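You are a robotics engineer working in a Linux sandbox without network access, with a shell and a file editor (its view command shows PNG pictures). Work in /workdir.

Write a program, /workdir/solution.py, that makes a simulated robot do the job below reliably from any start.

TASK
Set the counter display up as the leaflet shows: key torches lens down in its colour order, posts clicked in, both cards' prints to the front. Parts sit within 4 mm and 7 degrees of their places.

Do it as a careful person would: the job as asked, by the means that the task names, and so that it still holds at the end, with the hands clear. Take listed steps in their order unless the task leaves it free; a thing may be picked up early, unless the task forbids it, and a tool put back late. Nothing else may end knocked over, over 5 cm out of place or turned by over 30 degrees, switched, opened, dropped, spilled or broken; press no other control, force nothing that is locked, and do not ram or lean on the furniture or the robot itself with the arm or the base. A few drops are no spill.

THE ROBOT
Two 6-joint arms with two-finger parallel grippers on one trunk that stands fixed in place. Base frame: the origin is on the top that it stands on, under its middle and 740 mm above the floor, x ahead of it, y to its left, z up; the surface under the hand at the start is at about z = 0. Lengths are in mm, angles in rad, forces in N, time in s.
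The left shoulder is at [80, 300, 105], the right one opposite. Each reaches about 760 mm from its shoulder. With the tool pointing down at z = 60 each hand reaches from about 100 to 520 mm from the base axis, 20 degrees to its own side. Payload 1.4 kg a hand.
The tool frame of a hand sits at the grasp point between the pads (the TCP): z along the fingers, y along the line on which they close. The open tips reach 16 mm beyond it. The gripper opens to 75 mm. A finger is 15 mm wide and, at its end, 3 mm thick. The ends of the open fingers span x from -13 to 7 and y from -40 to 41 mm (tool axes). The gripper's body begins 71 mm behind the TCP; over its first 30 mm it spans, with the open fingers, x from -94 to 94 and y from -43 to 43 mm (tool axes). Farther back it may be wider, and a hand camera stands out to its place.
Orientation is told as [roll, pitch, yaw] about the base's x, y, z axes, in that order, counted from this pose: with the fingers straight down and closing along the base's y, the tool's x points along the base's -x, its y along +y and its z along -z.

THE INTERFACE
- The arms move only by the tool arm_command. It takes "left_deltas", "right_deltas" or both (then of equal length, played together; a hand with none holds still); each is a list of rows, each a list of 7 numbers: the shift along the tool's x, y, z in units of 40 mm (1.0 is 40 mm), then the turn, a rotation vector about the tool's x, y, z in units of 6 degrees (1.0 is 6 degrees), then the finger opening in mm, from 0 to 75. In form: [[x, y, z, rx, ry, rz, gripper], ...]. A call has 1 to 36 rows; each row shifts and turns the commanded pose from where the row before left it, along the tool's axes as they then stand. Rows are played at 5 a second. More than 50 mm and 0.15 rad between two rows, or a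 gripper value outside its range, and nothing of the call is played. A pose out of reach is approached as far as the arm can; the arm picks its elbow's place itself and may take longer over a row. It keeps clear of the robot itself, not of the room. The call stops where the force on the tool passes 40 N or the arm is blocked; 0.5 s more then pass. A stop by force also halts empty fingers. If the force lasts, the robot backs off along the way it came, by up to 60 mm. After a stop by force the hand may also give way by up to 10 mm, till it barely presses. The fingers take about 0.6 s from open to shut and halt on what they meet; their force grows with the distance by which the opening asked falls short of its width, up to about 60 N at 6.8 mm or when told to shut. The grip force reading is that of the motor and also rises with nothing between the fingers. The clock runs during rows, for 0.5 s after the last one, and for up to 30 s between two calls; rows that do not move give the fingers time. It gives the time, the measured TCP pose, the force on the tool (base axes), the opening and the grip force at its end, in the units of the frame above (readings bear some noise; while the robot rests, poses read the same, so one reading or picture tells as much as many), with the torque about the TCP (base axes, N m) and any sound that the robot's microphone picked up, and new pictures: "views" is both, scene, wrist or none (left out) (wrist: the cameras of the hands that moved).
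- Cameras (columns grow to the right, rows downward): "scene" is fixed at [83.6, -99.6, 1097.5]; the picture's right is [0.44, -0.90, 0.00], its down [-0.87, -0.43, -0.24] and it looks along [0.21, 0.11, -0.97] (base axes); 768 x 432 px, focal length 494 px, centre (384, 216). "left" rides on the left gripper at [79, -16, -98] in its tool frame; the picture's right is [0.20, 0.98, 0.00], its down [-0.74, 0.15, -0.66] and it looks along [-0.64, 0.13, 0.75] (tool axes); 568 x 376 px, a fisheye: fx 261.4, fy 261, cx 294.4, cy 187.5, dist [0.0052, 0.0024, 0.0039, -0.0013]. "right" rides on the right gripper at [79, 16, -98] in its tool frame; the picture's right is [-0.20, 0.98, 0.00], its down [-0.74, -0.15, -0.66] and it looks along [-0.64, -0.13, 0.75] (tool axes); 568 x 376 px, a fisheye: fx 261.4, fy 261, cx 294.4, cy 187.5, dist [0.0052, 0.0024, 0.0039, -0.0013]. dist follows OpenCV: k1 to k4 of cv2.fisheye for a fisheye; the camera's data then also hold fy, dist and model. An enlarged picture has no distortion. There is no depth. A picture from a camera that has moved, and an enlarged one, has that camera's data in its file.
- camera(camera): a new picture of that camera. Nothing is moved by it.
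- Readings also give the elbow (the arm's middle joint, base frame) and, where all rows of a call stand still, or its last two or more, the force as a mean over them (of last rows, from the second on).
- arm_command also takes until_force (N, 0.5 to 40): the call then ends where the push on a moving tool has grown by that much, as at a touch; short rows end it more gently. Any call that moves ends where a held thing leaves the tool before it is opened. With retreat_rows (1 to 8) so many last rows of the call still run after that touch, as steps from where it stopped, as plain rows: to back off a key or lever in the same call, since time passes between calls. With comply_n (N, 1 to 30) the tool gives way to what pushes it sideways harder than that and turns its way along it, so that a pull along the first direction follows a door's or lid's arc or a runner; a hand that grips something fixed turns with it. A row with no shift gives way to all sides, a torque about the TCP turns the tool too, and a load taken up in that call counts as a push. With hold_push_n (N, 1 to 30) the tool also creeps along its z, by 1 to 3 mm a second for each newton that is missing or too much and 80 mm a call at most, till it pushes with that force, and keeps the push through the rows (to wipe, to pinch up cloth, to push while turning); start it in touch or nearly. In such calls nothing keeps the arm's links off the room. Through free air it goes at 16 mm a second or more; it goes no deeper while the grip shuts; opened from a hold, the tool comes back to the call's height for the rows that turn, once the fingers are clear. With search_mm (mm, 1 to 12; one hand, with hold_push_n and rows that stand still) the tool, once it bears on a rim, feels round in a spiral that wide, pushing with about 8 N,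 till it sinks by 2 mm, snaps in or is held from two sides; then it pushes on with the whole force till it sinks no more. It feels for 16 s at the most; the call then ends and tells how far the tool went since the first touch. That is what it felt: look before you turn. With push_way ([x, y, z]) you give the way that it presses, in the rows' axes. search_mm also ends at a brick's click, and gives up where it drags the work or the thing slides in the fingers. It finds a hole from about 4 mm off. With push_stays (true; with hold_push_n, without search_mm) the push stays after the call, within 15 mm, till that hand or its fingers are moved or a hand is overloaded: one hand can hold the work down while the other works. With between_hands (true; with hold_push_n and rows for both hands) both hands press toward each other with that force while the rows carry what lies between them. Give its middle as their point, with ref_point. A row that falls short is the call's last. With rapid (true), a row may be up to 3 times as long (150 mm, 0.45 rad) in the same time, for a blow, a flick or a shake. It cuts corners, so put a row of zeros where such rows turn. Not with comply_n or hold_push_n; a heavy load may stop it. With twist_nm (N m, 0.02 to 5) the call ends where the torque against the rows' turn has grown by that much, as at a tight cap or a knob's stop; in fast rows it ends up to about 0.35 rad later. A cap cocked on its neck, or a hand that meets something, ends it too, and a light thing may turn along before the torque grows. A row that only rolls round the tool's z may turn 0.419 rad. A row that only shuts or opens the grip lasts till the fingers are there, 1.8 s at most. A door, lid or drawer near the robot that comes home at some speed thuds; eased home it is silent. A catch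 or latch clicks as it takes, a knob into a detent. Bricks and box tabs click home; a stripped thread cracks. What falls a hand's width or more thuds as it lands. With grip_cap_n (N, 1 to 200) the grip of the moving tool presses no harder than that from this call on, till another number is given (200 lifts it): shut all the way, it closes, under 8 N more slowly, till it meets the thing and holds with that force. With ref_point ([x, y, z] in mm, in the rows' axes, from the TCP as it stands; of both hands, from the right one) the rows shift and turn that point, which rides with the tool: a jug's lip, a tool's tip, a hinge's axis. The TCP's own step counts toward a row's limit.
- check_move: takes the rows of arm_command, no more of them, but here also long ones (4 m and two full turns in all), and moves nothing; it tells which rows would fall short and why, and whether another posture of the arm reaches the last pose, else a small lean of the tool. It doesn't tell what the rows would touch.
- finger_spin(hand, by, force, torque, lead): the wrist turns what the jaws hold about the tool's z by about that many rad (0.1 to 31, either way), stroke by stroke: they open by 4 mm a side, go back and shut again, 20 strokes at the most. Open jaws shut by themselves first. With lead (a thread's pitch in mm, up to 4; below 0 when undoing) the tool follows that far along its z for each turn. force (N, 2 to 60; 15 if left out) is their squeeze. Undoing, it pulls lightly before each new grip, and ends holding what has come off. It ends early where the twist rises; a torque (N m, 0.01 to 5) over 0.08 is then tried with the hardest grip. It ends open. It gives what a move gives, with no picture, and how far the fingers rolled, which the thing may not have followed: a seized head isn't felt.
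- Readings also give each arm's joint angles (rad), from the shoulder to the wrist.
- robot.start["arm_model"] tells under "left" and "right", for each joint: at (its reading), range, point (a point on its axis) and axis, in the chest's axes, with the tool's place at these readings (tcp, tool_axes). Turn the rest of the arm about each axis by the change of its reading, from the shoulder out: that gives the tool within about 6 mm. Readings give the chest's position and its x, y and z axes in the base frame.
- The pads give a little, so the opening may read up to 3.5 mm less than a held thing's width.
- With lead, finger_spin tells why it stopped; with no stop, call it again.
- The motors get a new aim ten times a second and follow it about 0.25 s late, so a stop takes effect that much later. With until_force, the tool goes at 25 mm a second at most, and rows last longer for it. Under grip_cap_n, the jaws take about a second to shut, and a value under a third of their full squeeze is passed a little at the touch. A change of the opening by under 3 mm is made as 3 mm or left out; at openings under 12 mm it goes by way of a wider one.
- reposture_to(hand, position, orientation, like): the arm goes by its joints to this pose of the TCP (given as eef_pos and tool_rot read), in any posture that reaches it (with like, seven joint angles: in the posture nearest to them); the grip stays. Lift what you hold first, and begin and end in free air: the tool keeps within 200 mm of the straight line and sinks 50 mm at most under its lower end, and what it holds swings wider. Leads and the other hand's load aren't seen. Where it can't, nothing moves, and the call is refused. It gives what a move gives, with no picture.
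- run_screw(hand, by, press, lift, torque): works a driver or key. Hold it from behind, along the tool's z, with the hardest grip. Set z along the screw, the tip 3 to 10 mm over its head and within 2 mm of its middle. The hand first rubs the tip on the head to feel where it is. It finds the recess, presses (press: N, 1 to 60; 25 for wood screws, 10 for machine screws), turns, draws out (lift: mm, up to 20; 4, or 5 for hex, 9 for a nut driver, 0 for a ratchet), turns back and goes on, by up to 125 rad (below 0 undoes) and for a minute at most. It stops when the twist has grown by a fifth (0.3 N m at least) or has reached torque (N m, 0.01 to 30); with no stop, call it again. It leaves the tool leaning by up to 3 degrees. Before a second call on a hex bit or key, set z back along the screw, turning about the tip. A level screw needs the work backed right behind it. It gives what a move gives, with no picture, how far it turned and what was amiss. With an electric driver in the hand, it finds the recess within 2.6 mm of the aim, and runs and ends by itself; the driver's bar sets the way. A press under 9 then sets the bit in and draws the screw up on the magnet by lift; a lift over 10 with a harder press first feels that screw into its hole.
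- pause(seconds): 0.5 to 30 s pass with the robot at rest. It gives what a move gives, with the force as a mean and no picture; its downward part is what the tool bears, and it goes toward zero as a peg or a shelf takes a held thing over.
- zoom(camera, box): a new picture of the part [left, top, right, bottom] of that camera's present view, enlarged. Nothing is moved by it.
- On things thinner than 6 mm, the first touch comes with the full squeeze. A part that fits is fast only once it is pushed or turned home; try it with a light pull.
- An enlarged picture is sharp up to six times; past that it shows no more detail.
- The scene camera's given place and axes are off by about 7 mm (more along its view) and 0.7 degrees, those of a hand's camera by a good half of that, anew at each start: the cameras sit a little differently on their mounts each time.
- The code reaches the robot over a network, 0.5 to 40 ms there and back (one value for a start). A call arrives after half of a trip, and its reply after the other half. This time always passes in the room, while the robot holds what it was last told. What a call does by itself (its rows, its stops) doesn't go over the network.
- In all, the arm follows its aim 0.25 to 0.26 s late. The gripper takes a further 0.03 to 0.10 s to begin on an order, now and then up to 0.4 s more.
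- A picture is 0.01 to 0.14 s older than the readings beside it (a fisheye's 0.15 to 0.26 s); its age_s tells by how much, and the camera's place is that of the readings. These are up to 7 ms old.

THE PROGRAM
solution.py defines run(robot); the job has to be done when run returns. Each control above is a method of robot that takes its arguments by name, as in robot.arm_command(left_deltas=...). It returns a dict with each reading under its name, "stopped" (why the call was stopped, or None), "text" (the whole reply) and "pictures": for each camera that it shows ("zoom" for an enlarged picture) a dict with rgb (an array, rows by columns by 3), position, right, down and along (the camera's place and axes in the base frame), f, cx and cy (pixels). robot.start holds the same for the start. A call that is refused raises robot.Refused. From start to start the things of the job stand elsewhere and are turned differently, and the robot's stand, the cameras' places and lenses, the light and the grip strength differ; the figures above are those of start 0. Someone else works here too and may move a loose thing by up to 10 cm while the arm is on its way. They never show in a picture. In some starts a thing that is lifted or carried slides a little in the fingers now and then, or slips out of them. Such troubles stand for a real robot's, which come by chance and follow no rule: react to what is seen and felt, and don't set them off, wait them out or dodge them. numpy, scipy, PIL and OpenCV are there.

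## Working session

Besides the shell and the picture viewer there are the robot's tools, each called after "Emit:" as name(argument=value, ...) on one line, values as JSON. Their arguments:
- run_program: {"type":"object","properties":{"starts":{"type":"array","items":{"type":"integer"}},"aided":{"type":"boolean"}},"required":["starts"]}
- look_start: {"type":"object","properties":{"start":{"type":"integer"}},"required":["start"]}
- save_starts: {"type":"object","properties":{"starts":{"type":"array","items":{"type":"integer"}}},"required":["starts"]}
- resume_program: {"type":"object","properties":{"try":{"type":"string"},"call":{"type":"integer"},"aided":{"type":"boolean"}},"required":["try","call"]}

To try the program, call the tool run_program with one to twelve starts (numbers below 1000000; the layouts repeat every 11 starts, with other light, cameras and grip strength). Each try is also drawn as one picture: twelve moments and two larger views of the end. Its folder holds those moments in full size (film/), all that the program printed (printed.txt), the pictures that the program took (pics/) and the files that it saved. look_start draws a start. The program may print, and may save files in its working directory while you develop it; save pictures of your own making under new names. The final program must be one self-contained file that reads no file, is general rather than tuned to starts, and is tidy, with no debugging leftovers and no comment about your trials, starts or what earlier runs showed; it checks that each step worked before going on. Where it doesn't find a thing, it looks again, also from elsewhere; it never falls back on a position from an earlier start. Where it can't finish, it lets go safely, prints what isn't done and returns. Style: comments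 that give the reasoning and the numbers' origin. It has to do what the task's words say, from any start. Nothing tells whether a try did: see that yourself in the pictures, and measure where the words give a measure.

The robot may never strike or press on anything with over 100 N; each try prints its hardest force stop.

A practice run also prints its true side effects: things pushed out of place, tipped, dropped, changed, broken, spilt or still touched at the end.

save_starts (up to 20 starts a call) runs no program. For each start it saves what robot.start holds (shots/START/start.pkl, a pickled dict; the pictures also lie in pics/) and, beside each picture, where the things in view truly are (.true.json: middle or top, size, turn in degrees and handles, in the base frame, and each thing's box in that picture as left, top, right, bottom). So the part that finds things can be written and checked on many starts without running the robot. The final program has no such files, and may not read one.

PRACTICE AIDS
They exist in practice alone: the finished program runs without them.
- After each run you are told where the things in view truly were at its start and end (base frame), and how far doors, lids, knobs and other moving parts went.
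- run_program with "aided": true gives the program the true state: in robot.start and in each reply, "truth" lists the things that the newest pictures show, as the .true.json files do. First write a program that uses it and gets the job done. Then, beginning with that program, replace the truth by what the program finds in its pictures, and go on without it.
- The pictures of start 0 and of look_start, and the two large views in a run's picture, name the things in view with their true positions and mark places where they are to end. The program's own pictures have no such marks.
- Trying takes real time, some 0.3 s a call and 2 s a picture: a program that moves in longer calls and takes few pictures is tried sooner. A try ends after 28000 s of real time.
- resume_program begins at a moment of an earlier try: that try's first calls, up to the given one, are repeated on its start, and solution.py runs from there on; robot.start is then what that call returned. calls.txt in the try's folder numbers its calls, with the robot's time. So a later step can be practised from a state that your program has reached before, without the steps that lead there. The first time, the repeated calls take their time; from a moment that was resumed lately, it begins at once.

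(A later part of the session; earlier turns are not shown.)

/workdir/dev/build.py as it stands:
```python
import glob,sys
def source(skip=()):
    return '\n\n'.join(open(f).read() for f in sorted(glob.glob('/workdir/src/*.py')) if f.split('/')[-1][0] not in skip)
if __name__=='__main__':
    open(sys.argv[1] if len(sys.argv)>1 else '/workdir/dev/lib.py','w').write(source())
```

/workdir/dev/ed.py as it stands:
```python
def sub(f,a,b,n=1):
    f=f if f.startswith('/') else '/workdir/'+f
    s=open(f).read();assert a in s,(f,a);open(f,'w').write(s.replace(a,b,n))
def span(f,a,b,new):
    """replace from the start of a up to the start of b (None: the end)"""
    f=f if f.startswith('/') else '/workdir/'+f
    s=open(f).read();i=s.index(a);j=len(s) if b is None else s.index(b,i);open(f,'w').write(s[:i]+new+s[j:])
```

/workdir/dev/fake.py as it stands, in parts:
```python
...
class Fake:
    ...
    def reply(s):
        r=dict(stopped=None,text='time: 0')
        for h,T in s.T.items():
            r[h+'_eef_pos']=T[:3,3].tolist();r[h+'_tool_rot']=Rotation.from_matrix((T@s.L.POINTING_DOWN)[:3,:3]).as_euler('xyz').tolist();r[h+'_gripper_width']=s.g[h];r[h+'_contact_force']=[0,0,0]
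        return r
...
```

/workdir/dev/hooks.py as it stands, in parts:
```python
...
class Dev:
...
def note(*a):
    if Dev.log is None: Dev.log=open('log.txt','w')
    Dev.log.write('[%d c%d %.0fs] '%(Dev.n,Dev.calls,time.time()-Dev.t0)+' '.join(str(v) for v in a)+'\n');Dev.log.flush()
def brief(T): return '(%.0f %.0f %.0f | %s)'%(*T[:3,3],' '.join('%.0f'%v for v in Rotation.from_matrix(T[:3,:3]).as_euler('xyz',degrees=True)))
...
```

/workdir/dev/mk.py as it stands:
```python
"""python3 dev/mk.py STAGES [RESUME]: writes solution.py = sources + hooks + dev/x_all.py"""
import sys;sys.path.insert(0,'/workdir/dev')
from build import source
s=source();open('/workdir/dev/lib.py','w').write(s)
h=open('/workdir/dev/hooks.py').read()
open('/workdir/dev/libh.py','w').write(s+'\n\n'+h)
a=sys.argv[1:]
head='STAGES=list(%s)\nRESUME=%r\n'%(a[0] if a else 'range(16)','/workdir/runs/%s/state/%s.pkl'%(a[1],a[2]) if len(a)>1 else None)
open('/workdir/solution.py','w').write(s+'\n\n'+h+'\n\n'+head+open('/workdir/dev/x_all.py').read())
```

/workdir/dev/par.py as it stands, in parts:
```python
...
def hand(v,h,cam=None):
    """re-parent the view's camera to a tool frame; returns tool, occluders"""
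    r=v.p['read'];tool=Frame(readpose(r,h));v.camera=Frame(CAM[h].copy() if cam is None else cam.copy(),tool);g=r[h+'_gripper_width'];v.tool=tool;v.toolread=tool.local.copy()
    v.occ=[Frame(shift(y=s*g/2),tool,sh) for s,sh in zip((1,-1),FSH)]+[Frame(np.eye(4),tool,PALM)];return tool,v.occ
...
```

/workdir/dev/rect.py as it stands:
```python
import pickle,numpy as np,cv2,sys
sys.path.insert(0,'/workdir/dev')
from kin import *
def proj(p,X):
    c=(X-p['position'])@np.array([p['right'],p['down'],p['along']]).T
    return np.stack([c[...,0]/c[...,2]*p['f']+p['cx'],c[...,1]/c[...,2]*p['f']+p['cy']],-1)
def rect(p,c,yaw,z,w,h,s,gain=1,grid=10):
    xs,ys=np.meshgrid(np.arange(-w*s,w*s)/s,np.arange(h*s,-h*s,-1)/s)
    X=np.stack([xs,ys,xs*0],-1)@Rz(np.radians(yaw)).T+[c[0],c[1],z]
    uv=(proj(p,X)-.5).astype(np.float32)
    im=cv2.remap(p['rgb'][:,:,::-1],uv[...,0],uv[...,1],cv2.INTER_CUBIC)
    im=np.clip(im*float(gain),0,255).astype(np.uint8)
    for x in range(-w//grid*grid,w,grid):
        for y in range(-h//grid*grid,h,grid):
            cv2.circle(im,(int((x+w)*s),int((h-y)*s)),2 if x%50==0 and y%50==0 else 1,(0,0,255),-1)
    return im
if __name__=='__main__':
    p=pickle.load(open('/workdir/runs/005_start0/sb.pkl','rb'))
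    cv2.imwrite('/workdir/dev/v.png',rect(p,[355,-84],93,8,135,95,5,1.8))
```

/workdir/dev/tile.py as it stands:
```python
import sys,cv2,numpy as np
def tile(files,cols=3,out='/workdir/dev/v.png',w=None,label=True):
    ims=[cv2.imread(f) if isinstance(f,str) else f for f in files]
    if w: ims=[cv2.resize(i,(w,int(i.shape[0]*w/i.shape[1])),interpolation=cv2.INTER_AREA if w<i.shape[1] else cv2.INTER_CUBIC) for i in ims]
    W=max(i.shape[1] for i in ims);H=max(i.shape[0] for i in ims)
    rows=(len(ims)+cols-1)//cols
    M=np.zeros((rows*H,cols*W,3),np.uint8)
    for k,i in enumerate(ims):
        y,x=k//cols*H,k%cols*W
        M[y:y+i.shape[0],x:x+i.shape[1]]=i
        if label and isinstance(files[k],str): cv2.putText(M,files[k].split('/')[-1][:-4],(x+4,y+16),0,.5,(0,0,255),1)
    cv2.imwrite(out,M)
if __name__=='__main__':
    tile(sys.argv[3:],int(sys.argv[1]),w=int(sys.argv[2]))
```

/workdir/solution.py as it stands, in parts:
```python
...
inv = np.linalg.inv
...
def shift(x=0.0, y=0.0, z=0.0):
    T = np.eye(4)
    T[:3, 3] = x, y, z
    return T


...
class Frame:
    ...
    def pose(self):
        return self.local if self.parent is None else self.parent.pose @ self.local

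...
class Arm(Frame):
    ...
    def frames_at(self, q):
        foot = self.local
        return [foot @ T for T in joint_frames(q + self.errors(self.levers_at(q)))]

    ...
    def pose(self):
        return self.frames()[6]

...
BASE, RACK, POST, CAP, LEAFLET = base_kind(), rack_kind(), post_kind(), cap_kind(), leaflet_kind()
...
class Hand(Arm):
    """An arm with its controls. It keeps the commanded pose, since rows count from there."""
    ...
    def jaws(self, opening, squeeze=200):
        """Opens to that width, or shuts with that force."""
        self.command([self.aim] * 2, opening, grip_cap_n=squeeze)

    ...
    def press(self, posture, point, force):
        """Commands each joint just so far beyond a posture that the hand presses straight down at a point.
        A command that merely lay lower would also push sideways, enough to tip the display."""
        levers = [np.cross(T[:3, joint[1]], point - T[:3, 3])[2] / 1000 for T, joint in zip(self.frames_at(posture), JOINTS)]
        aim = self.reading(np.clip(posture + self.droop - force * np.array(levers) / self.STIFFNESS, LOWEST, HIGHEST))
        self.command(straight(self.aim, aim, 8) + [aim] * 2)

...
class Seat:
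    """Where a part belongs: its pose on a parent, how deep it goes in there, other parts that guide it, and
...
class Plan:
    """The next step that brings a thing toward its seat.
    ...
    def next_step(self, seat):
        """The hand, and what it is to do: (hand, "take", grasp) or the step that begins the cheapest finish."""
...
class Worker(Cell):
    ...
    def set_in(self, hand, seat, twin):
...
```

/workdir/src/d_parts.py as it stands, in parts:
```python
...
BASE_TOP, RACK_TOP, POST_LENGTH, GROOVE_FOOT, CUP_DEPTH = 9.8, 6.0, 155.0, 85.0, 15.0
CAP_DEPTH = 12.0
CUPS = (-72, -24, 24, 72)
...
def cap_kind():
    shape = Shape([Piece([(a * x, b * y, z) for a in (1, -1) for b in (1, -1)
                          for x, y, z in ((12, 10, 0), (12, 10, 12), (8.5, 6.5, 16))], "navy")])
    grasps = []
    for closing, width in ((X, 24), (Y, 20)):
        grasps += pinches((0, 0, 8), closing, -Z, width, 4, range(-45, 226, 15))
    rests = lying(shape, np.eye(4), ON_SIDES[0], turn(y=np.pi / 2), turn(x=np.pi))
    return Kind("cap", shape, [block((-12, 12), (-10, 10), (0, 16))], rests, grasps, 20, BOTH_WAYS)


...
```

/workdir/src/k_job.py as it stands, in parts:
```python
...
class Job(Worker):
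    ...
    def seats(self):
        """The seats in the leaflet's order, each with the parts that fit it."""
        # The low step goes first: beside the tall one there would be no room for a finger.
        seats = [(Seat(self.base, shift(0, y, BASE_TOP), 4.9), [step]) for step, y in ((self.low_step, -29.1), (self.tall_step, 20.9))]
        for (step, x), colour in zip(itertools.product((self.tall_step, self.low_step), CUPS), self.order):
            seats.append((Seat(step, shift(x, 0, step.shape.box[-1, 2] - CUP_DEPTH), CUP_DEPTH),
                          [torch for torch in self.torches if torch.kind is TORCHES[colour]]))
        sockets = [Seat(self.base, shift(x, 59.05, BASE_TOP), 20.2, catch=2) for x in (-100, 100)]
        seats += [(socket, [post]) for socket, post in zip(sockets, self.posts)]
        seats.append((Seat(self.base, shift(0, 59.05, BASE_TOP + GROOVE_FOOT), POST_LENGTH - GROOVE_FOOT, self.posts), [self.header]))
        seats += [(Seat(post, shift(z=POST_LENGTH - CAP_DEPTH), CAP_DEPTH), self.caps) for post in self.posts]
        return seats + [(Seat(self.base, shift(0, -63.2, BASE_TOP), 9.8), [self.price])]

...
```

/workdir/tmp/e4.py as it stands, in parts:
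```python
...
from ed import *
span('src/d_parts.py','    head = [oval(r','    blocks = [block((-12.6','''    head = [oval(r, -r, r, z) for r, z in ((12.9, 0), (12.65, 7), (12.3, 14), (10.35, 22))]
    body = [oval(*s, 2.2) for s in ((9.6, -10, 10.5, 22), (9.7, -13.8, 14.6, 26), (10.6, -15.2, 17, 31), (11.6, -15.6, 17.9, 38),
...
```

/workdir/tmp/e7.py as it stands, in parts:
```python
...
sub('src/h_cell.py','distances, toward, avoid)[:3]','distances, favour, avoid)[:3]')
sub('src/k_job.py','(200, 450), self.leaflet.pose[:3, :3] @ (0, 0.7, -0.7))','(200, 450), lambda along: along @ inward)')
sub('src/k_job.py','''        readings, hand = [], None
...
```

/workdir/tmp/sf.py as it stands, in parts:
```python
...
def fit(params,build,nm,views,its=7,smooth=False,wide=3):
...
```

```bash
cd /workdir && L=runs/019_start0/log.txt; grep -n "PLAN\|DONE\|TROUBLE\|lower False\|STATE\|>>" $L | cut -c1-170 | head -40; awk '/PLAN header/{f=1} f' $L | head -125 | cut -c1-170
```

```text
1:[184 c540 0s] PLAN post right set in cost 0.0 at (390 -267 36 | -2 0 -82) 
30:[189 c562 49s]   >> arm_command None ['heard: snap']
39:[191 c568 62s] STATE 568
40:[191 c568 62s] DONE post miss 0.7 0.2 vs truth [-1.5 -2.  -0.5] yaw 0.3 tilt 0
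41:[191 c568 63s] PLAN post right take cost 1.2 at (424 -465 6 | 0 0 -82) (-5 0 144 | 180 24 180)
54:[194 c577 76s] STATE 577
55:[194 c577 76s] PLAN post right set in cost 0.0 at (423 -464 42 | 0 -0 -82) 
86:[200 c601 121s]   >> arm_command None ['heard: snap']
96:[202 c607 136s] STATE 607
97:[202 c607 136s] DONE post miss 0.4 0.3 vs truth [189.7  57.9  -0.4] yaw -0.1 tilt 0
98:[202 c607 140s] PLAN header card right take cost 0.2 at (463 -359 6 | 0 -0 -82) (-6 0 62 | 180 30 180)
110:[205 c615 156s] STATE 615
111:[205 c615 156s] PLAN header card right set in cost 0.0 at (460 -356 30 | -1 1 -83) 
148:[213 c639 198s] STATE 639
149:[213 c639 198s] DONE header card miss 0.2 0.1 vs truth [-1.2 -2.  -0.3] yaw 0.3 tilt 0
150:[213 c639 198s] PLAN cap right take cost 2.9 at (180 132 0 | 0 0 108) (-3 0 19 | 180 15 180)
156:[214 c641 202s] < grip TROUBLE the cap is not where it was
157:[214 c641 202s] < take TROUBLE the cap is not where it was
163:[223 c651 222s] PLAN cap left take cost 6.2 at (152 51 0 | -0 0 116) (0 -6 18 | 180 30 -90)
180:[226 c663 237s] STATE 663
181:[226 c663 238s] PLAN cap left set in cost 1.6 at (149 49 27 | -1 0 116) 
220:[232 c687 286s] < lower False
257:[236 c711 318s] < lower False
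284:[240 c726 341s] < lower False
286:[240 c727 342s] < set_in TROUBLE the cap does not go into its seat
287:[240 c727 342s] PLAN cap left set in cost 3.0 at (185 -70 169 | 0 -0 -163) 
320:[246 c748 377s] < lower False
349:[250 c766 402s] < lower False
378:[254 c784 424s] < lower False
380:[254 c785 425s] < set_in TROUBLE the cap does not go into its seat
381:[254 c785 425s] PLAN cap left set in cost 3.4 at (185 -71 171 | 0 0 -163) 
417:[260 c809 460s] < lower False
441:[264 c821 478s] < lower False
473:[268 c842 507s] < lower False
475:[268 c843 509s] < set_in TROUBLE the cap does not go into its seat
476:[268 c843 509s] PLAN cap left set in cost 2.2 at (185 -72 172 | 0 -0 -163) 
515:[274 c869 556s] < lower False
543:[278 c886 581s] < lower False
568:[282 c901 605s] < lower False
570:[282 c902 607s] < set_in TROUBLE the cap does not go into its seat
[202 c607 140s] PLAN header card right take cost 0.2 at (463 -359 6 | 0 -0 -82) (-6 0 62 | 180 30 180)
[202 c607 140s] > take right header card
[202 c607 140s] > grip right header card
[203 c609 146s]   fit right rack++ match 0.90 surprise 2 n 924 moved 0.9/0.3
[203 c610 147s]     glide right (462 -353 93 | 180 30 98) miss [-0.9  0.6 -0.3] 0.5 F [2.4, 1.1, 1.4] open 16.9
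[204 c611 148s]   fit right rack+ match 0.68 surprise 1 n 521 moved 0.6/0.1
[204 c611 148s]   fit right rack+ match 0.71 surprise 1 n 524 moved 2.3/0.1
[204 c611 149s]   fit right rack+ match 0.66 surprise 1 n 519 moved 0.7/0.1
[204 c611 149s]   fit right header card match 0.97 surprise 0 n 208 moved 0.0/0.0
[204 c612 151s]     glide right (462 -353 68 | -180 30 98) miss [0.7 0.4 1.1] 0.2 F [-2.3, 0.2, 0.8] open 16.9
[204 c614 155s]     glide right (462 -353 96 | -180 30 97) miss [-2.5  2.  -4.8] 0.7 F [-0.6, -1.0, -3.2] open 2.4
[205 c615 156s]   fit right header card match 0.96 surprise 6 n 209 moved 1.8/1.0
[205 c615 156s] STATE 615
[205 c615 156s] PLAN header card right set in cost 0.0 at (460 -356 30 | -1 1 -83) 
[205 c615 156s] > set_in right
[206 c617 163s]   fit right base++++ match 0.91 surprise 4 n 771 moved 2.2/0.4
[207 c618 164s]   fit right header card match 0.92 surprise 1 n 208 moved 0.4/0.2
[207 c619 165s]     glide right (275 -44 236 | -180 31 -162) miss [-0.1  1.5 -0.1] 0.3 F [1.6, 3.4, 2.7] open 2.4
[207 c619 165s] > second_eye right
[207 c620 167s] > lower right
[207 c621 168s]     glide right (275 -44 232 | -180 31 -162) miss [-0.7  0.1 -0.2] 0.2 F [1.4, 3.4, 2.1] open 2.4
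[208 c622 169s]   fit left base++ match 0.94 surprise 1 n 562 moved 0.8/0.1
[208 c622 169s]   fit left header card match 0.68 surprise 2 n 260 moved 1.0/0.4
[208 c622 169s]   fit left header card match 0.65 surprise 0 n 259 moved 1.0/0.8
[208 c622 170s]   fit left header card match 0.65 surprise 0 n 263 moved 1.0/1.0
[209 c623 171s]   fit right base++ match 0.89 surprise 1 n 831 moved 0.9/0.2
[209 c623 172s]   fit right header card match 0.90 surprise 0 n 217 moved 0.0/0.0
[209 c624 173s]     glide right (275 -44 229 | -180 30 -162) miss [-0.8  0.8  0.5] 0.2 F [0.0, 1.6, 3.2] open 2.4
[209 c625 174s]     glide right (275 -44 229 | -180 30 -162) miss [-0.3 -0.2 -0.5] 0.2 F [-0.5, -2.1, -3.2] open 2.4
[210 c626 175s]   fit left base++ match 0.96 surprise 0 n 563 moved 0.0/0.0
[210 c626 175s]   fit left header card match 0.69 surprise 2 n 263 moved 0.5/0.1
[210 c626 175s]   fit left header card match 0.69 surprise 0 n 262 moved 0.7/1.0
[210 c626 175s]   fit left header card match 0.70 surprise 0 n 263 moved 1.0/1.5
[211 c627 177s]   fit right base++ match 0.89 surprise 1 n 630 moved 0.3/0.1
[211 c627 177s]   fit right header card match 0.89 surprise 0 n 217 moved 0.0/0.0
[211 c628 178s]     glide right (275 -44 228 | -180 30 -162) miss [-0.1 -0.   0.9] 0.1 F [0.1, -1.0, -0.9] open 2.4
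[211 c629 180s]     glide right (275 -44 220 | -180 30 -162) miss [ 0.4  0.7 -0.2] 0.3 F [1.0, 1.5, 1.9] open 2.4
[211 c630 182s]     glide right (275 -44 205 | -180 30 -162) miss [-0.1  0.6 -0.3] 0.2 F [1.7, 0.6, 1.4] open 2.4
[211 c631 184s]     glide right (275 -44 190 | -180 30 -162) miss [ 0.4 -0.4 -0.1] 0.2 F [2.5, 3.7, 3.1] open 2.4
[211 c632 186s]     glide right (275 -44 175 | -180 30 -162) miss [ 0.5 -0.   0.4] 0.2 F [0.4, 1.2, 0.3] open 2.4
[211 c633 188s]     glide right (275 -44 160 | -180 30 -162) miss [ 0.5 -0.2  1.2] 0.2 F [0.2, 0.1, 0.8] open 2.4
[211 c634 190s]     glide right (275 -44 154 | -180 30 -162) miss [ 0.2 -0.1  1.6] 0.3 F [-0.5, 0.9, 2.8] open 2.4
[211 c634 190s] < lower True
[211 c634 190s] > let_go right
[211 c635 191s]     glide right (275 -44 155 | -180 30 -162) miss [-0.1 -0.  -0.1] 0.1 F [-0.5, 0.3, -0.5] open 2.4
[211 c637 195s]     glide right (267 -46 205 | -180 30 -162) miss [ 0.1  0.  -0.5] 0.3 F [-0.6, -2.1, -2.7] open 8.8
[212 c638 196s]   fit left base++ match 0.96 surprise 1 n 763 moved 0.6/0.1
[212 c638 197s]   fit left header card match 0.90 surprise 0 n 290 moved 0.2/0.2
[213 c639 198s]   fit right base++ match 0.90 surprise 6 n 615 moved 2.2/0.3
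[213 c639 198s]   fit right header card match 0.89 surprise 1 n 442 moved 0.0/0.3
[213 c639 198s] STATE 639
[213 c639 198s] DONE header card miss 0.2 0.1 vs truth [-1.2 -2.  -0.3] yaw 0.3 tilt 0
[213 c639 198s] PLAN cap right take cost 2.9 at (180 132 0 | 0 0 108) (-3 0 19 | 180 15 180)
[213 c639 198s] > take right cap
[213 c639 198s] > grip right cap
[214 c641 201s]   fit right cap match 0.10 surprise 0 n 351 moved 0.2/0.0
[214 c641 202s]   fit right cap match 0.08 surprise 0 n 350 moved 0.4/0.1
[214 c641 202s]   fit right cap match 0.10 surprise 0 n 350 moved 0.6/2.8
[214 c641 202s] < grip TROUBLE the cap is not where it was
[214 c641 202s] < take TROUBLE the cap is not where it was
[216 c643 205s]   rec scene cap [-27. -22.   8.] False  
[218 c645 209s]   rec scene cap [-27. -21.   8.] False  
[219 c646 211s]   rec scene cap [448. 843.   8.] False  
[221 c648 215s]   rec scene cap [457. 683.   8.] False  
[223 c651 222s]   rec right cap [151.  50.   8.] True match 0.76 colour 0.94 (152 51 0 | -0 0 116)
[223 c651 222s] PLAN cap left take cost 6.2 at (152 51 0 | -0 0 116) (0 -6 18 | 180 30 -90)
[223 c651 222s] > take left cap
[223 c651 222s] > grip left cap
[223 c651 222s] > park right
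[224 c654 228s]   fit left cap match 0.83 surprise 3 n 355 moved 2.8/0.5
[224 c654 228s]   fit left cap match 0.83 surprise 0 n 355 moved 2.8/0.8
[224 c655 229s]     glide left (167 60 40 | -180 30 26) miss [ 0.8  0.7 -0.9] 0.4 F [1.1, 0.4, 1.9] open 40.3
[225 c656 230s]   fit left cap match 0.76 surprise 3 n 298 moved 1.3/0.2
[225 c656 230s]   fit left cap match 0.80 surprise 0 n 297 moved 1.3/0.0
[225 c657 231s]     glide left (156 54 18 | -180 30 26) miss [0.7 1.5 0.1] 0.6 F [3.0, 0.4, 4.6] open 40.3
[225 c658 231s]     glide left (156 54 18 | -180 30 26) miss [0.4 2.  0.2] 0.3 F [-1.9, 2.6, -0.5] open 40.3
[225 c659 232s]     glide left (156 54 18 | -180 30 26) miss [1.1 1.3 0.3] 0.3 F [1.2, 1.0, 2.7] open 40.3
[225 c660 232s]     glide left (156 54 18 | -180 30 26) miss [0.7 1.3 0.3] 0.3 F [1.5, 1.2, 2.0] open 40.3
[225 c662 236s]     glide left (157 53 48 | 180 30 26) miss [-1.4 -1.  -2.2] 0.5 F [0.3, -0.7, -0.6] open 23.5
[226 c663 237s]   fit left cap match 0.75 surprise 1 n 349 moved 0.3/1.0
[226 c663 237s]   fit left cap match 0.71 surprise 0 n 344 moved 0.4/1.6
[226 c663 237s]   fit left cap match 0.75 surprise 0 n 355 moved 0.6/2.8
[226 c663 237s] STATE 663
[226 c663 238s] PLAN cap left set in cost 1.6 at (149 49 27 | -1 0 116) 
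[226 c663 238s] > set_in left
[227 c665 246s]   fit left base+++++ match 0.86 surprise 2 n 1414 moved 1.7/0.2
[227 c665 248s]   fit left base+++++ match 0.87 surprise 1 n 1402 moved 1.6/0.1
[228 c666 252s]   fit left cap match 0.75 surprise 0 n 335 moved 0.0/0.3
[228 c666 252s]   fit left cap match 0.72 surprise 0 n 336 moved 0.1/0.7
[228 c666 253s]   fit left cap match 0.91 surprise 3 n 294 moved 3.8/21.6
[228 c667 255s]     glide left (182 -59 193 | -180 53 105) miss [ 0.5 -0.3 -0.6] 0.4 F [1.4, -3.6, 2.3] open 23.5
[228 c667 255s] > second_eye left
[228 c668 258s] > lower left
[229 c669 259s]   fit right base+ match 0.92 surprise 14 n 423 moved 4.1/0.5
[229 c669 260s]   fit right cap match 0.58 surprise 13 n 312 moved 5.2/1.3
[229 c669 260s]   fit right cap match 0.65 surprise 2 n 308 moved 4.1/1.1
[229 c669 260s]   fit right cap match 0.92 surprise 4 n 282 moved 2.9/27.4
[230 c670 262s]   fit left base+ match 0.98 surprise 0 n 268 moved 0.8/0.1
[230 c670 262s]   fit left cap match 0.49 surprise 3 n 302 moved 1.4/0.7
[230 c670 262s]   fit left cap match 0.76 surprise 2 n 293 moved 0.6/6.3
[230 c671 265s]     glide left (183 -64 186 | 180 31 106) miss [ 0.5  2.4 -2.4] 0.5 F [-2.0, 4.7, -3.8] open 23.5
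[230 c672 266s]     glide left (183 -64 186 | 180 31 106) miss [ 0.1 -0.1 -1. ] 0.3 F [1.7, -0.8, 0.9] open 23.5
[231 c673 266s]   fit right base+ match 0.94 surprise 5 n 443 moved 0.6/0.1
[231 c673 267s]   fit right cap match 0.70 surprise 3 n 243 moved 1.7/0.5
[231 c673 267s]   fit right cap match 0.71 surprise 1 n 248 moved 2.3/2.6
[231 c673 267s]   fit right cap match 0.70 surprise 0 n 250 moved 2.1/2.8
[232 c674 269s]   fit left base+ match 0.96 surprise 0 n 238 moved 0.5/0.1
[232 c674 269s]   fit left cap match 0.80 surprise 0 n 304 moved 0.0/0.2
[232 c674 270s]   fit left cap match 0.78 surprise 0 n 299 moved 0.2/0.9
[232 c675 271s]     glide left (183 -65 185 | 180 31 106) miss [-0.2  0.5  0.2] 0.0 F [0.7, -0.5, 1.1] open 23.5
[232 c676 272s]     glide left (183 -65 185 | 180 31 106) miss [ 0.9  0.1 -0. ] 0.1 F [0.1, 0.9, -1.3] open 23.5
[232 c677 273s]     glide left (183 -65 185 | 180 31 106) miss [ 0.1 -0.7  1.2] 0.2 F [-0.2, 1.5, -0.4] open 23.5
[232 c678 274s]     glide left (183 -65 185 | 180 31 106) miss [ 0.4 -0.5  1.2] 0.2 F [-0.2, 0.1, 0.2] open 23.5
[232 c679 274s]     glide left (183 -65 185 | 180 31 106) miss [ 0.1 -0.  -0. ] 0.1 F [0.7, -2.2, 1.9] open 23.5
[232 c680 276s]     glide left (183 -65 177 | 180 31 106) miss [-0.  0.  0.] 0.4 F [-0.2, -0.2, 1.4] open 23.5
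[232 c681 278s]     glide left (183 -65 169 | 180 31 106) miss [-0.2 -0.3  6.4] 0.4 F [1.3, -2.5, 7.7] open 23.5
[232 c682 279s]     glide left (183 -65 166 | 180 31 106) miss [0.2 0.  9.2] 1.0 F [-0.4, 0.3, 7.1] open 23.5
[232 c683 281s]     glide left (185 -65 166 | 180 31 106) miss [-0.8  0.6  9.1] 0.9 F [-0.3, 0.8, 5.5] open 23.5
[232 c684 282s]     glide left (183 -63 166 | 180 31 106) miss [-0.7 -1.2  9.2] 1.3 F [0.5, 0.2, 2.8] open 23.5
[232 c685 283s]     glide left (182 -65 166 | 180 31 106) miss [0.6 0.1 9. ] 1.3 F [-1.1, 2.4, 3.6] open 23.5
[232 c686 284s]     glide left (183 -66 166 | 180 31 106) miss [-0.3  1.7  8.9] 1.3 F [-1.1, 3.3, 3.5] open 23.5
[232 c687 286s]     glide left (185 -65 166 | 180 31 106) miss [-0.9  0.6  9. ] 1.3 F [-2.0, 4.3, 1.8] open 23.5
[232 c687 286s] < lower False
[232 c688 288s]     glide left (183 -65 189 | 180 31 106) miss [-0.4  0.6 -2.5] 0.2 F [-0.7, 1.1, -1.8] open 23.5
[232 c688 288s] > lower left
```

View /workdir/runs/019_start0/film.png

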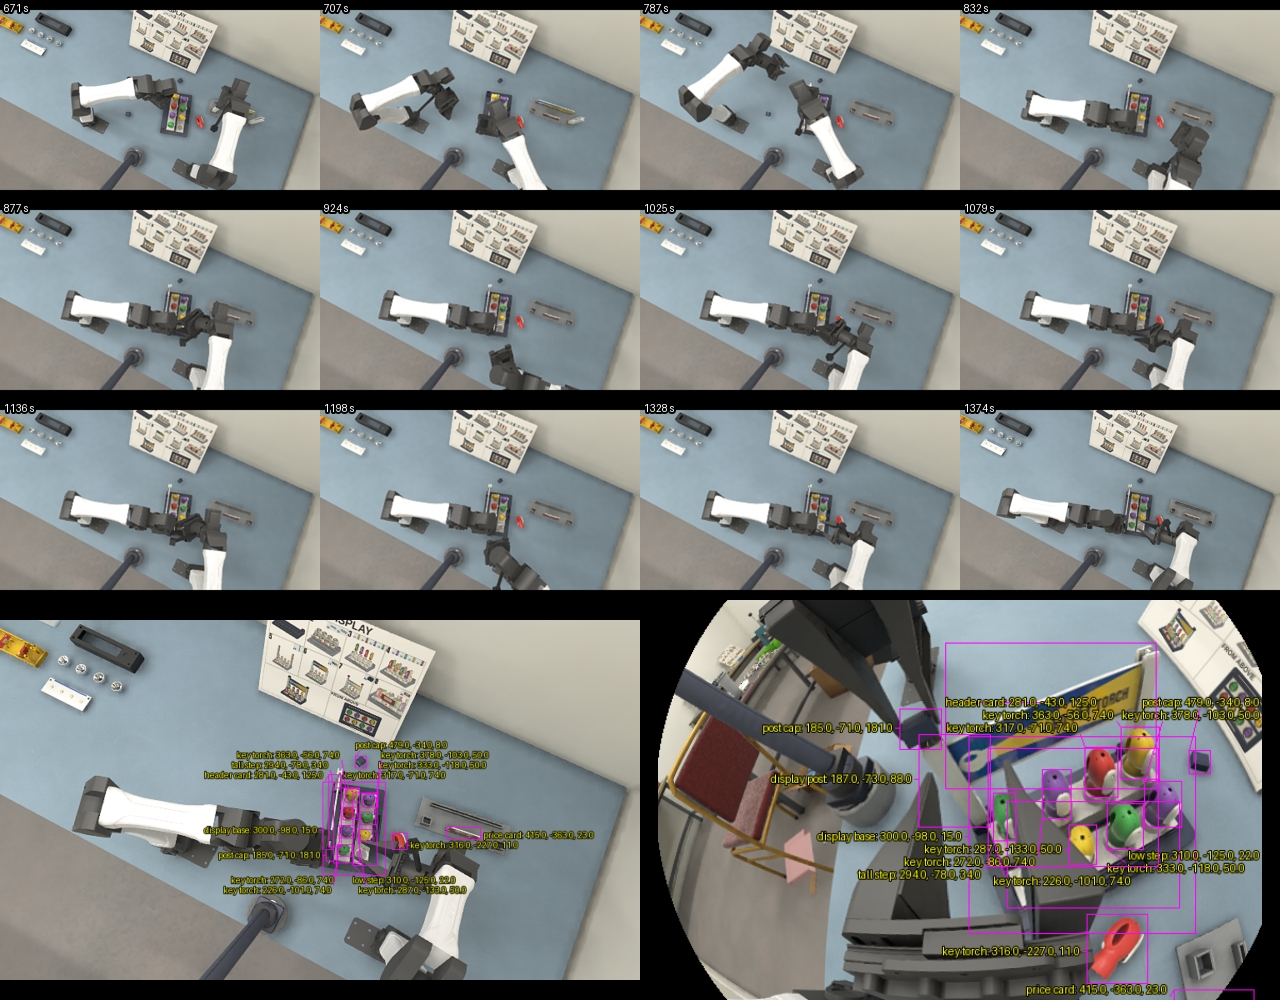

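```bash
cd /workdir && python3 dev/tile.py 4 460 $(for n in 224 225 226 228 229 230 231 232 233 234 237 238; do echo runs/019_start0/look/$n.jpg; done)
```

```text
(no output)
```

View /workdir/dev/v.png

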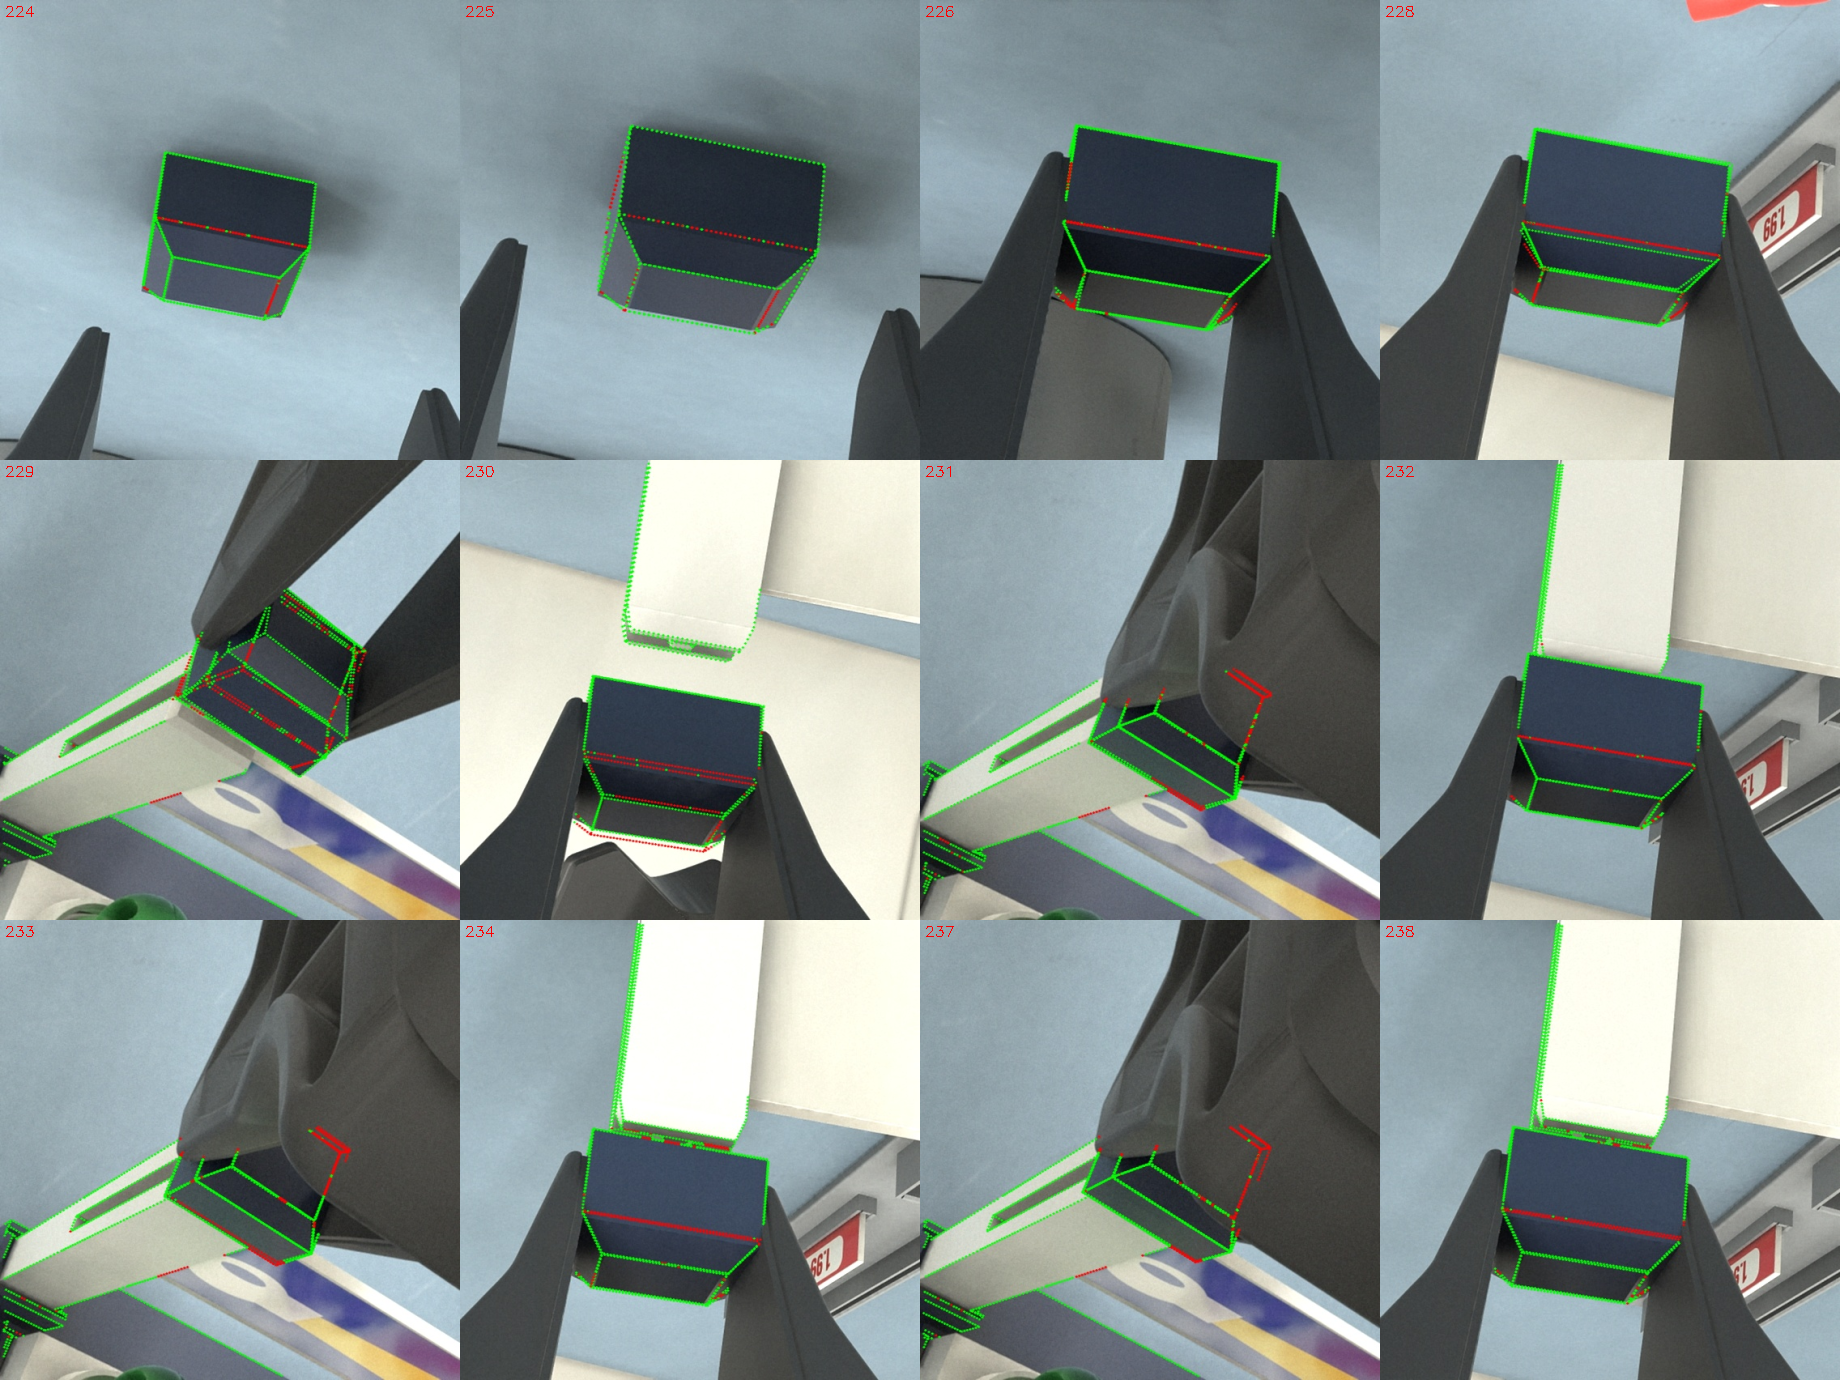

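```bash
cd /workdir/tmp && cat > cf.py <<'E'
from sf import *
P=dict(hx=(12,.2),hy=(10,.2),h=(13,1),tx=(8.5,1),ty=(6.5,1),top=(16,.3))
def build(p):
    return [([(a*x,b*y,z) for a in (1,-1) for b in (1,-1) for x,y,z in ((p['hx'],p['hy'],0),(p['hx'],p['hy'],p['h']),(p['tx'],p['ty'],p['top']))],'navy')]
ns=(224,225,226,228,232,234,238,231)
fit(P,build,'cap',[('019_start0',n) for n in ns],wide=1.5)
os.system('python3 /workdir/dev/tile.py 4 460 '+' '.join('look/t%03d.jpg'%n for n in ns))
E
OMP_NUM_THREADS=1 python3 cf.py; cd ..; ls start0/pics shots/0/pics; ls dev/*.png tmp/*.png 2>/dev/null; cat tmp/rect.py | head -30
```

```text
0 0.925 0.69
1 0.934 0.7
2 0.936 0.7
3 0.939 0.71
4 0.938 0.7
5 0.943 0.71
6 0.945 0.72
hx=12.01(0.07) hy=10.04(0.12) h=12.99(0.10) tx=8.02(0.06) ty=6.06(0.10) top=15.99(0.11)
[0.99 0.95 0.98 0.99 0.99 0.96 0.98 0.72]
shots/0/pics:
000_left.json
000_left.png
000_left.true.json
000_right.json
000_right.png
000_right.true.json
000_scene.json
000_scene.png
000_scene.true.json

start0/pics:
000_left.json
000_left.png
000_right.json
000_right.png
000_scene.json
000_scene.png
dev/m0.png
dev/m1.png
dev/v-17.png
dev/v.png
dev/v1.png
dev/v17.png
import sys;sys.path.insert(0,'/workdir/dev');sys.path.insert(0,'/workdir/tmp')
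from ev import *
from tile import tile
def rect(v,T,xs,zs,y,s=5):
    X_,Z_=np.meshgrid(np.arange(xs[0],xs[1],1/s),np.arange(zs[1],zs[0],-1/s));p=np.stack([X_,np.full_like(X_,y),Z_],-1).reshape(-1,3)
    uv=v.pixels(apply(T,p)).reshape(*X_.shape,2).astype(np.float32);im=np.ascontiguousarray(cv2.remap(v.rgb,uv[...,0],uv[...,1],cv2.INTER_CUBIC)[:,:,::-1])
    for x in range(int(np.ceil(xs[0]/10))*10,int(xs[1]),10): cv2.line(im,(int((x-xs[0])*s),0),(int((x-xs[0])*s),12 if x else 30),(0,0,255),1)
    for z in range(int(np.ceil(zs[0]/10))*10,int(zs[1]),10): cv2.line(im,(0,int((zs[1]-z)*s)),(12 if z else 30,int((zs[1]-z)*s)),(0,0,255),1)
    return im
if __name__=='__main__':
  ims=[]
  for f in sys.argv[1:]:
    c,v=job(f);t=tint_of(v);v.tint=0 if t is None else t
    pixels = pixel_grid((0, 0), v.size - 1, 4);colours = new_colours(v, pixels, ())
    s=min(blobs(v,RACK,colours,pixels),key=lambda s:norm(v.pixels(s)-v.size/2))
    sc,pose=resting_poses(v,c.group(c.rack),s)[0]
    c.rack.put(pose,spread(10,.02,.02,5),NUDGED);g=c.group(c.rack);v.scene=c.bodies();F=Fit(v,g,c.belief.P).seek();F.accept();F=Fit(v,g,c.belief.P).seek();F.accept();print(F.match,[(m.thing.name,m.agreement().mean().round(2)) for m in F.marks])
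    ims+=[np.vstack([rect(v,c.header.pose,(-110,110),(-5,66),-1.5,3.4),rect(v,c.price.pose,(-55,55),(-5,38),-1.5,6.8)]),overlay(v,F.marks)]
  tile(ims,2)
```

```bash
cd /workdir && python3 - <<'E'
import sys;sys.path.insert(0,'dev')
from ed import *
sub('src/d_parts.py','((12, 10, 0), (12, 10, 12), (8.5, 6.5, 16))','((12, 10, 0), (12, 10, 13), (8, 6, 16))')
sub('src/d_parts.py','CAP_DEPTH = 12.0','CAP_DEPTH = 8.0')
sub('src/k_job.py','Seat(post, shift(z=POST_LENGTH - CAP_DEPTH), CAP_DEPTH)','Seat(post, shift(z=POST_LENGTH - CAP_DEPTH), CAP_DEPTH, catch=2.5)')
open('dev/hooks.py','a').write('''
_pr=Hand.press
def _press(s,posture,point,force):
    r=_pr(s,posture,point,force);note('    press',force,'F',Dev.reply[s.side+'_contact_force'],'moved',(s.pose[:3,3]-s.frames_at(posture)[6][:3,3]).round(1),'open',s.opening);return r
Hand.press=_press
''')
E
cat > dev/x_press.py <<'E'
def press_home(self,hand):
    posture, point = hand.q.copy(), hand.held.centre
    hand.jaws(0, 60)
    for force in (4,8,12,16,20,24,32,40):
        if not self.snapped: hand.press(posture, point, force)
    hand.press(posture, point, 2)
Worker.press_home=press_home
def _bring(s,thing,seat):
    s.set_in(*Plan(s,thing).next_step(seat)[:1],*Plan(s,thing).next_step(seat)[2:])
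    note('CAP',brief(inv(seat.parent.pose)@thing.pose),(inv(seat.parent.pose)@thing.pose)[:3,3])
Worker.bring=_bring
E
python3 dev/mk.py "[13]" 019_start0 663; cat dev/x_press.py >> solution.py
```

```text
(no output)
```

Emit:
resume_program(try="019_start0", call=663, aided=true)

```text
start 0: the program ran to its end; ended at 832 s after 1 calls; force stops 0; side effects: none; picture: runs/020_start0/film.png
truly, at the start (base frame, mm): display base middle [355.0, -84.0, 15.0], turned 93.0 degrees; low step middle [602.0, -240.0, 12.0], turned 94.0 degrees; key torch middle [373.0, 182.0, 11.0], turned 66.0 degrees; key torch middle [186.0, 28.0, 11.0], turned 61.0 degrees; key torch middle [480.0, 201.0, 11.0], turned 98.0 degrees; key torch middle [259.0, 244.0, 11.0], turned 87.0 degrees; tall step middle [206.0, -347.0, 24.0], turned -81.0 degrees; key torch middle [262.0, 103.0, 11.0], turned 89.0 degrees; key torch middle [394.0, 289.0, 11.0], turned 69.0 degrees; key torch middle [233.0, 332.0, 11.0], turned 88.0 degrees; key torch middle [408.0, 95.0, 11.0], turned 95.0 degrees; post cap middle [479.0, -34.0, 8.0], turned -23.0 degrees; post cap middle [181.0, 134.0, 8.0], turned -72.0 degrees; header card middle [466.0, -356.0, 36.0], turned -82.0 degrees; price card middle [415.0, -363.0, 23.0], turned -82.0 degrees; display post middle [401.0, -264.0, 84.0], turned -82.0 degrees
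truly, at the end (base frame, mm): display base middle [364.0, -90.0, 23.0], turned 44.0 degrees; low step middle [398.0, -106.0, 36.0], turned -136.0 degrees; key torch middle [320.0, 59.0, 13.0], turned 34.0 degrees; key torch middle [233.0, -59.0, 19.0], turned 155.0 degrees; key torch middle [537.0, -88.0, 12.0], turned -153.0 degrees; key torch middle [260.0, -9.0, 11.0], turned -60.0 degrees; tall step middle [357.0, -86.0, 46.0], turned -135.0 degrees; key torch middle [193.0, -55.0, 12.0], turned -167.0 degrees; key torch middle [532.0, 68.0, 11.0], turned 19.0 degrees; key torch middle [357.0, -326.0, 11.0], turned 114.0 degrees; key torch middle [365.0, 58.0, 11.0], turned -117.0 degrees; post cap middle [482.0, -36.0, 8.0], turned -23.0 degrees; post cap middle [173.0, 133.0, 8.0], turned -71.0 degrees; header card middle [210.0, 61.0, 12.0], turned 83.0 degrees; price card middle [415.0, -363.0, 23.0], turned -82.0 degrees; display post middle [247.0, -121.0, 89.0], turned 44.0 degrees
exception
```

```bash
cd /workdir && cat > dev/x_press.py <<'E'
_ph=Worker.press_home
def press_home(self,hand):
    if hand.held.kind is POST: return _ph(self,hand)
    posture, point = hand.q.copy(), hand.held.centre
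    hand.jaws(0, 60)
    for force in (4,8,12,16,20,24,32):
        if not self.snapped: hand.press(posture, point, force)
    hand.press(posture, point, 2)
Worker.press_home=press_home
_b2=Worker.bring
def _bring2(s,thing,seat):
    if thing.kind is CAP:
        seat.miss=lambda t:(0,0)
    _b2(s,thing,seat)
    note('REL',brief(inv(seat.parent.pose)@thing.pose),(inv(seat.parent.pose)@thing.pose)[:3,3]);seat.__dict__.pop('miss',0)
Worker.bring=_bring2
def save(*a): pass
E
python3 dev/mk.py "range(10,16)" 017_start0 540; cat dev/x_press.py >> solution.py
```

```text
(no output)
```

Emit:
resume_program(try="017_start0", call=540, aided=true)

```text
start 0: the program ran to its end; ended at 930 s after 212 calls; force stops 0; side effects: none; picture: runs/021_start0/film.png
truly, at the start (base frame, mm): display base middle [355.0, -84.0, 15.0], turned 93.0 degrees; low step middle [602.0, -240.0, 12.0], turned 94.0 degrees; key torch middle [373.0, 182.0, 11.0], turned 66.0 degrees; key torch middle [186.0, 28.0, 11.0], turned 61.0 degrees; key torch middle [480.0, 201.0, 11.0], turned 98.0 degrees; key torch middle [259.0, 244.0, 11.0], turned 87.0 degrees; tall step middle [206.0, -347.0, 24.0], turned -81.0 degrees; key torch middle [262.0, 103.0, 11.0], turned 89.0 degrees; key torch middle [394.0, 289.0, 11.0], turned 69.0 degrees; key torch middle [233.0, 332.0, 11.0], turned 88.0 degrees; key torch middle [408.0, 95.0, 11.0], turned 95.0 degrees; post cap middle [479.0, -34.0, 8.0], turned -23.0 degrees; post cap middle [181.0, 134.0, 8.0], turned -72.0 degrees; header card middle [466.0, -356.0, 36.0], turned -82.0 degrees; price card middle [415.0, -363.0, 23.0], turned -82.0 degrees; display post middle [401.0, -264.0, 84.0], turned -82.0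 degrees
truly, at the end (base frame, mm): display base middle [300.0, -96.0, 15.0], turned 17.0 degrees; low step middle [309.0, -123.0, 22.0], turned -163.0 degrees; key torch middle [317.0, -69.0, 74.0], turned 16.0 degrees; key torch middle [286.0, -130.0, 50.0], turned -1.0 degrees; key torch middle [332.0, -116.0, 50.0], turned 18.0 degrees; key torch middle [272.0, -83.0, 74.0], turned 15.0 degrees; tall step middle [294.0, -76.0, 34.0], turned -163.0 degrees; key torch middle [226.0, -98.0, 74.0], turned 15.0 degrees; key torch middle [378.0, -102.0, 50.0], turned 18.0 degrees; key torch middle [316.0, -227.0, 11.0], turned 146.0 degrees; key torch middle [363.0, -55.0, 74.0], turned 16.0 degrees; post cap middle [378.0, -10.0, 165.0], turned 17.0 degrees; post cap middle [186.0, -69.0, 165.0], turned -163.0 degrees; header card middle [282.0, -39.0, 125.0], turned 17.0 degrees; price card middle [319.0, -156.0, 27.0], turned 17.0 degrees; display post middle [187.0, -70.0, 88.0], turned 17.0 degrees
```

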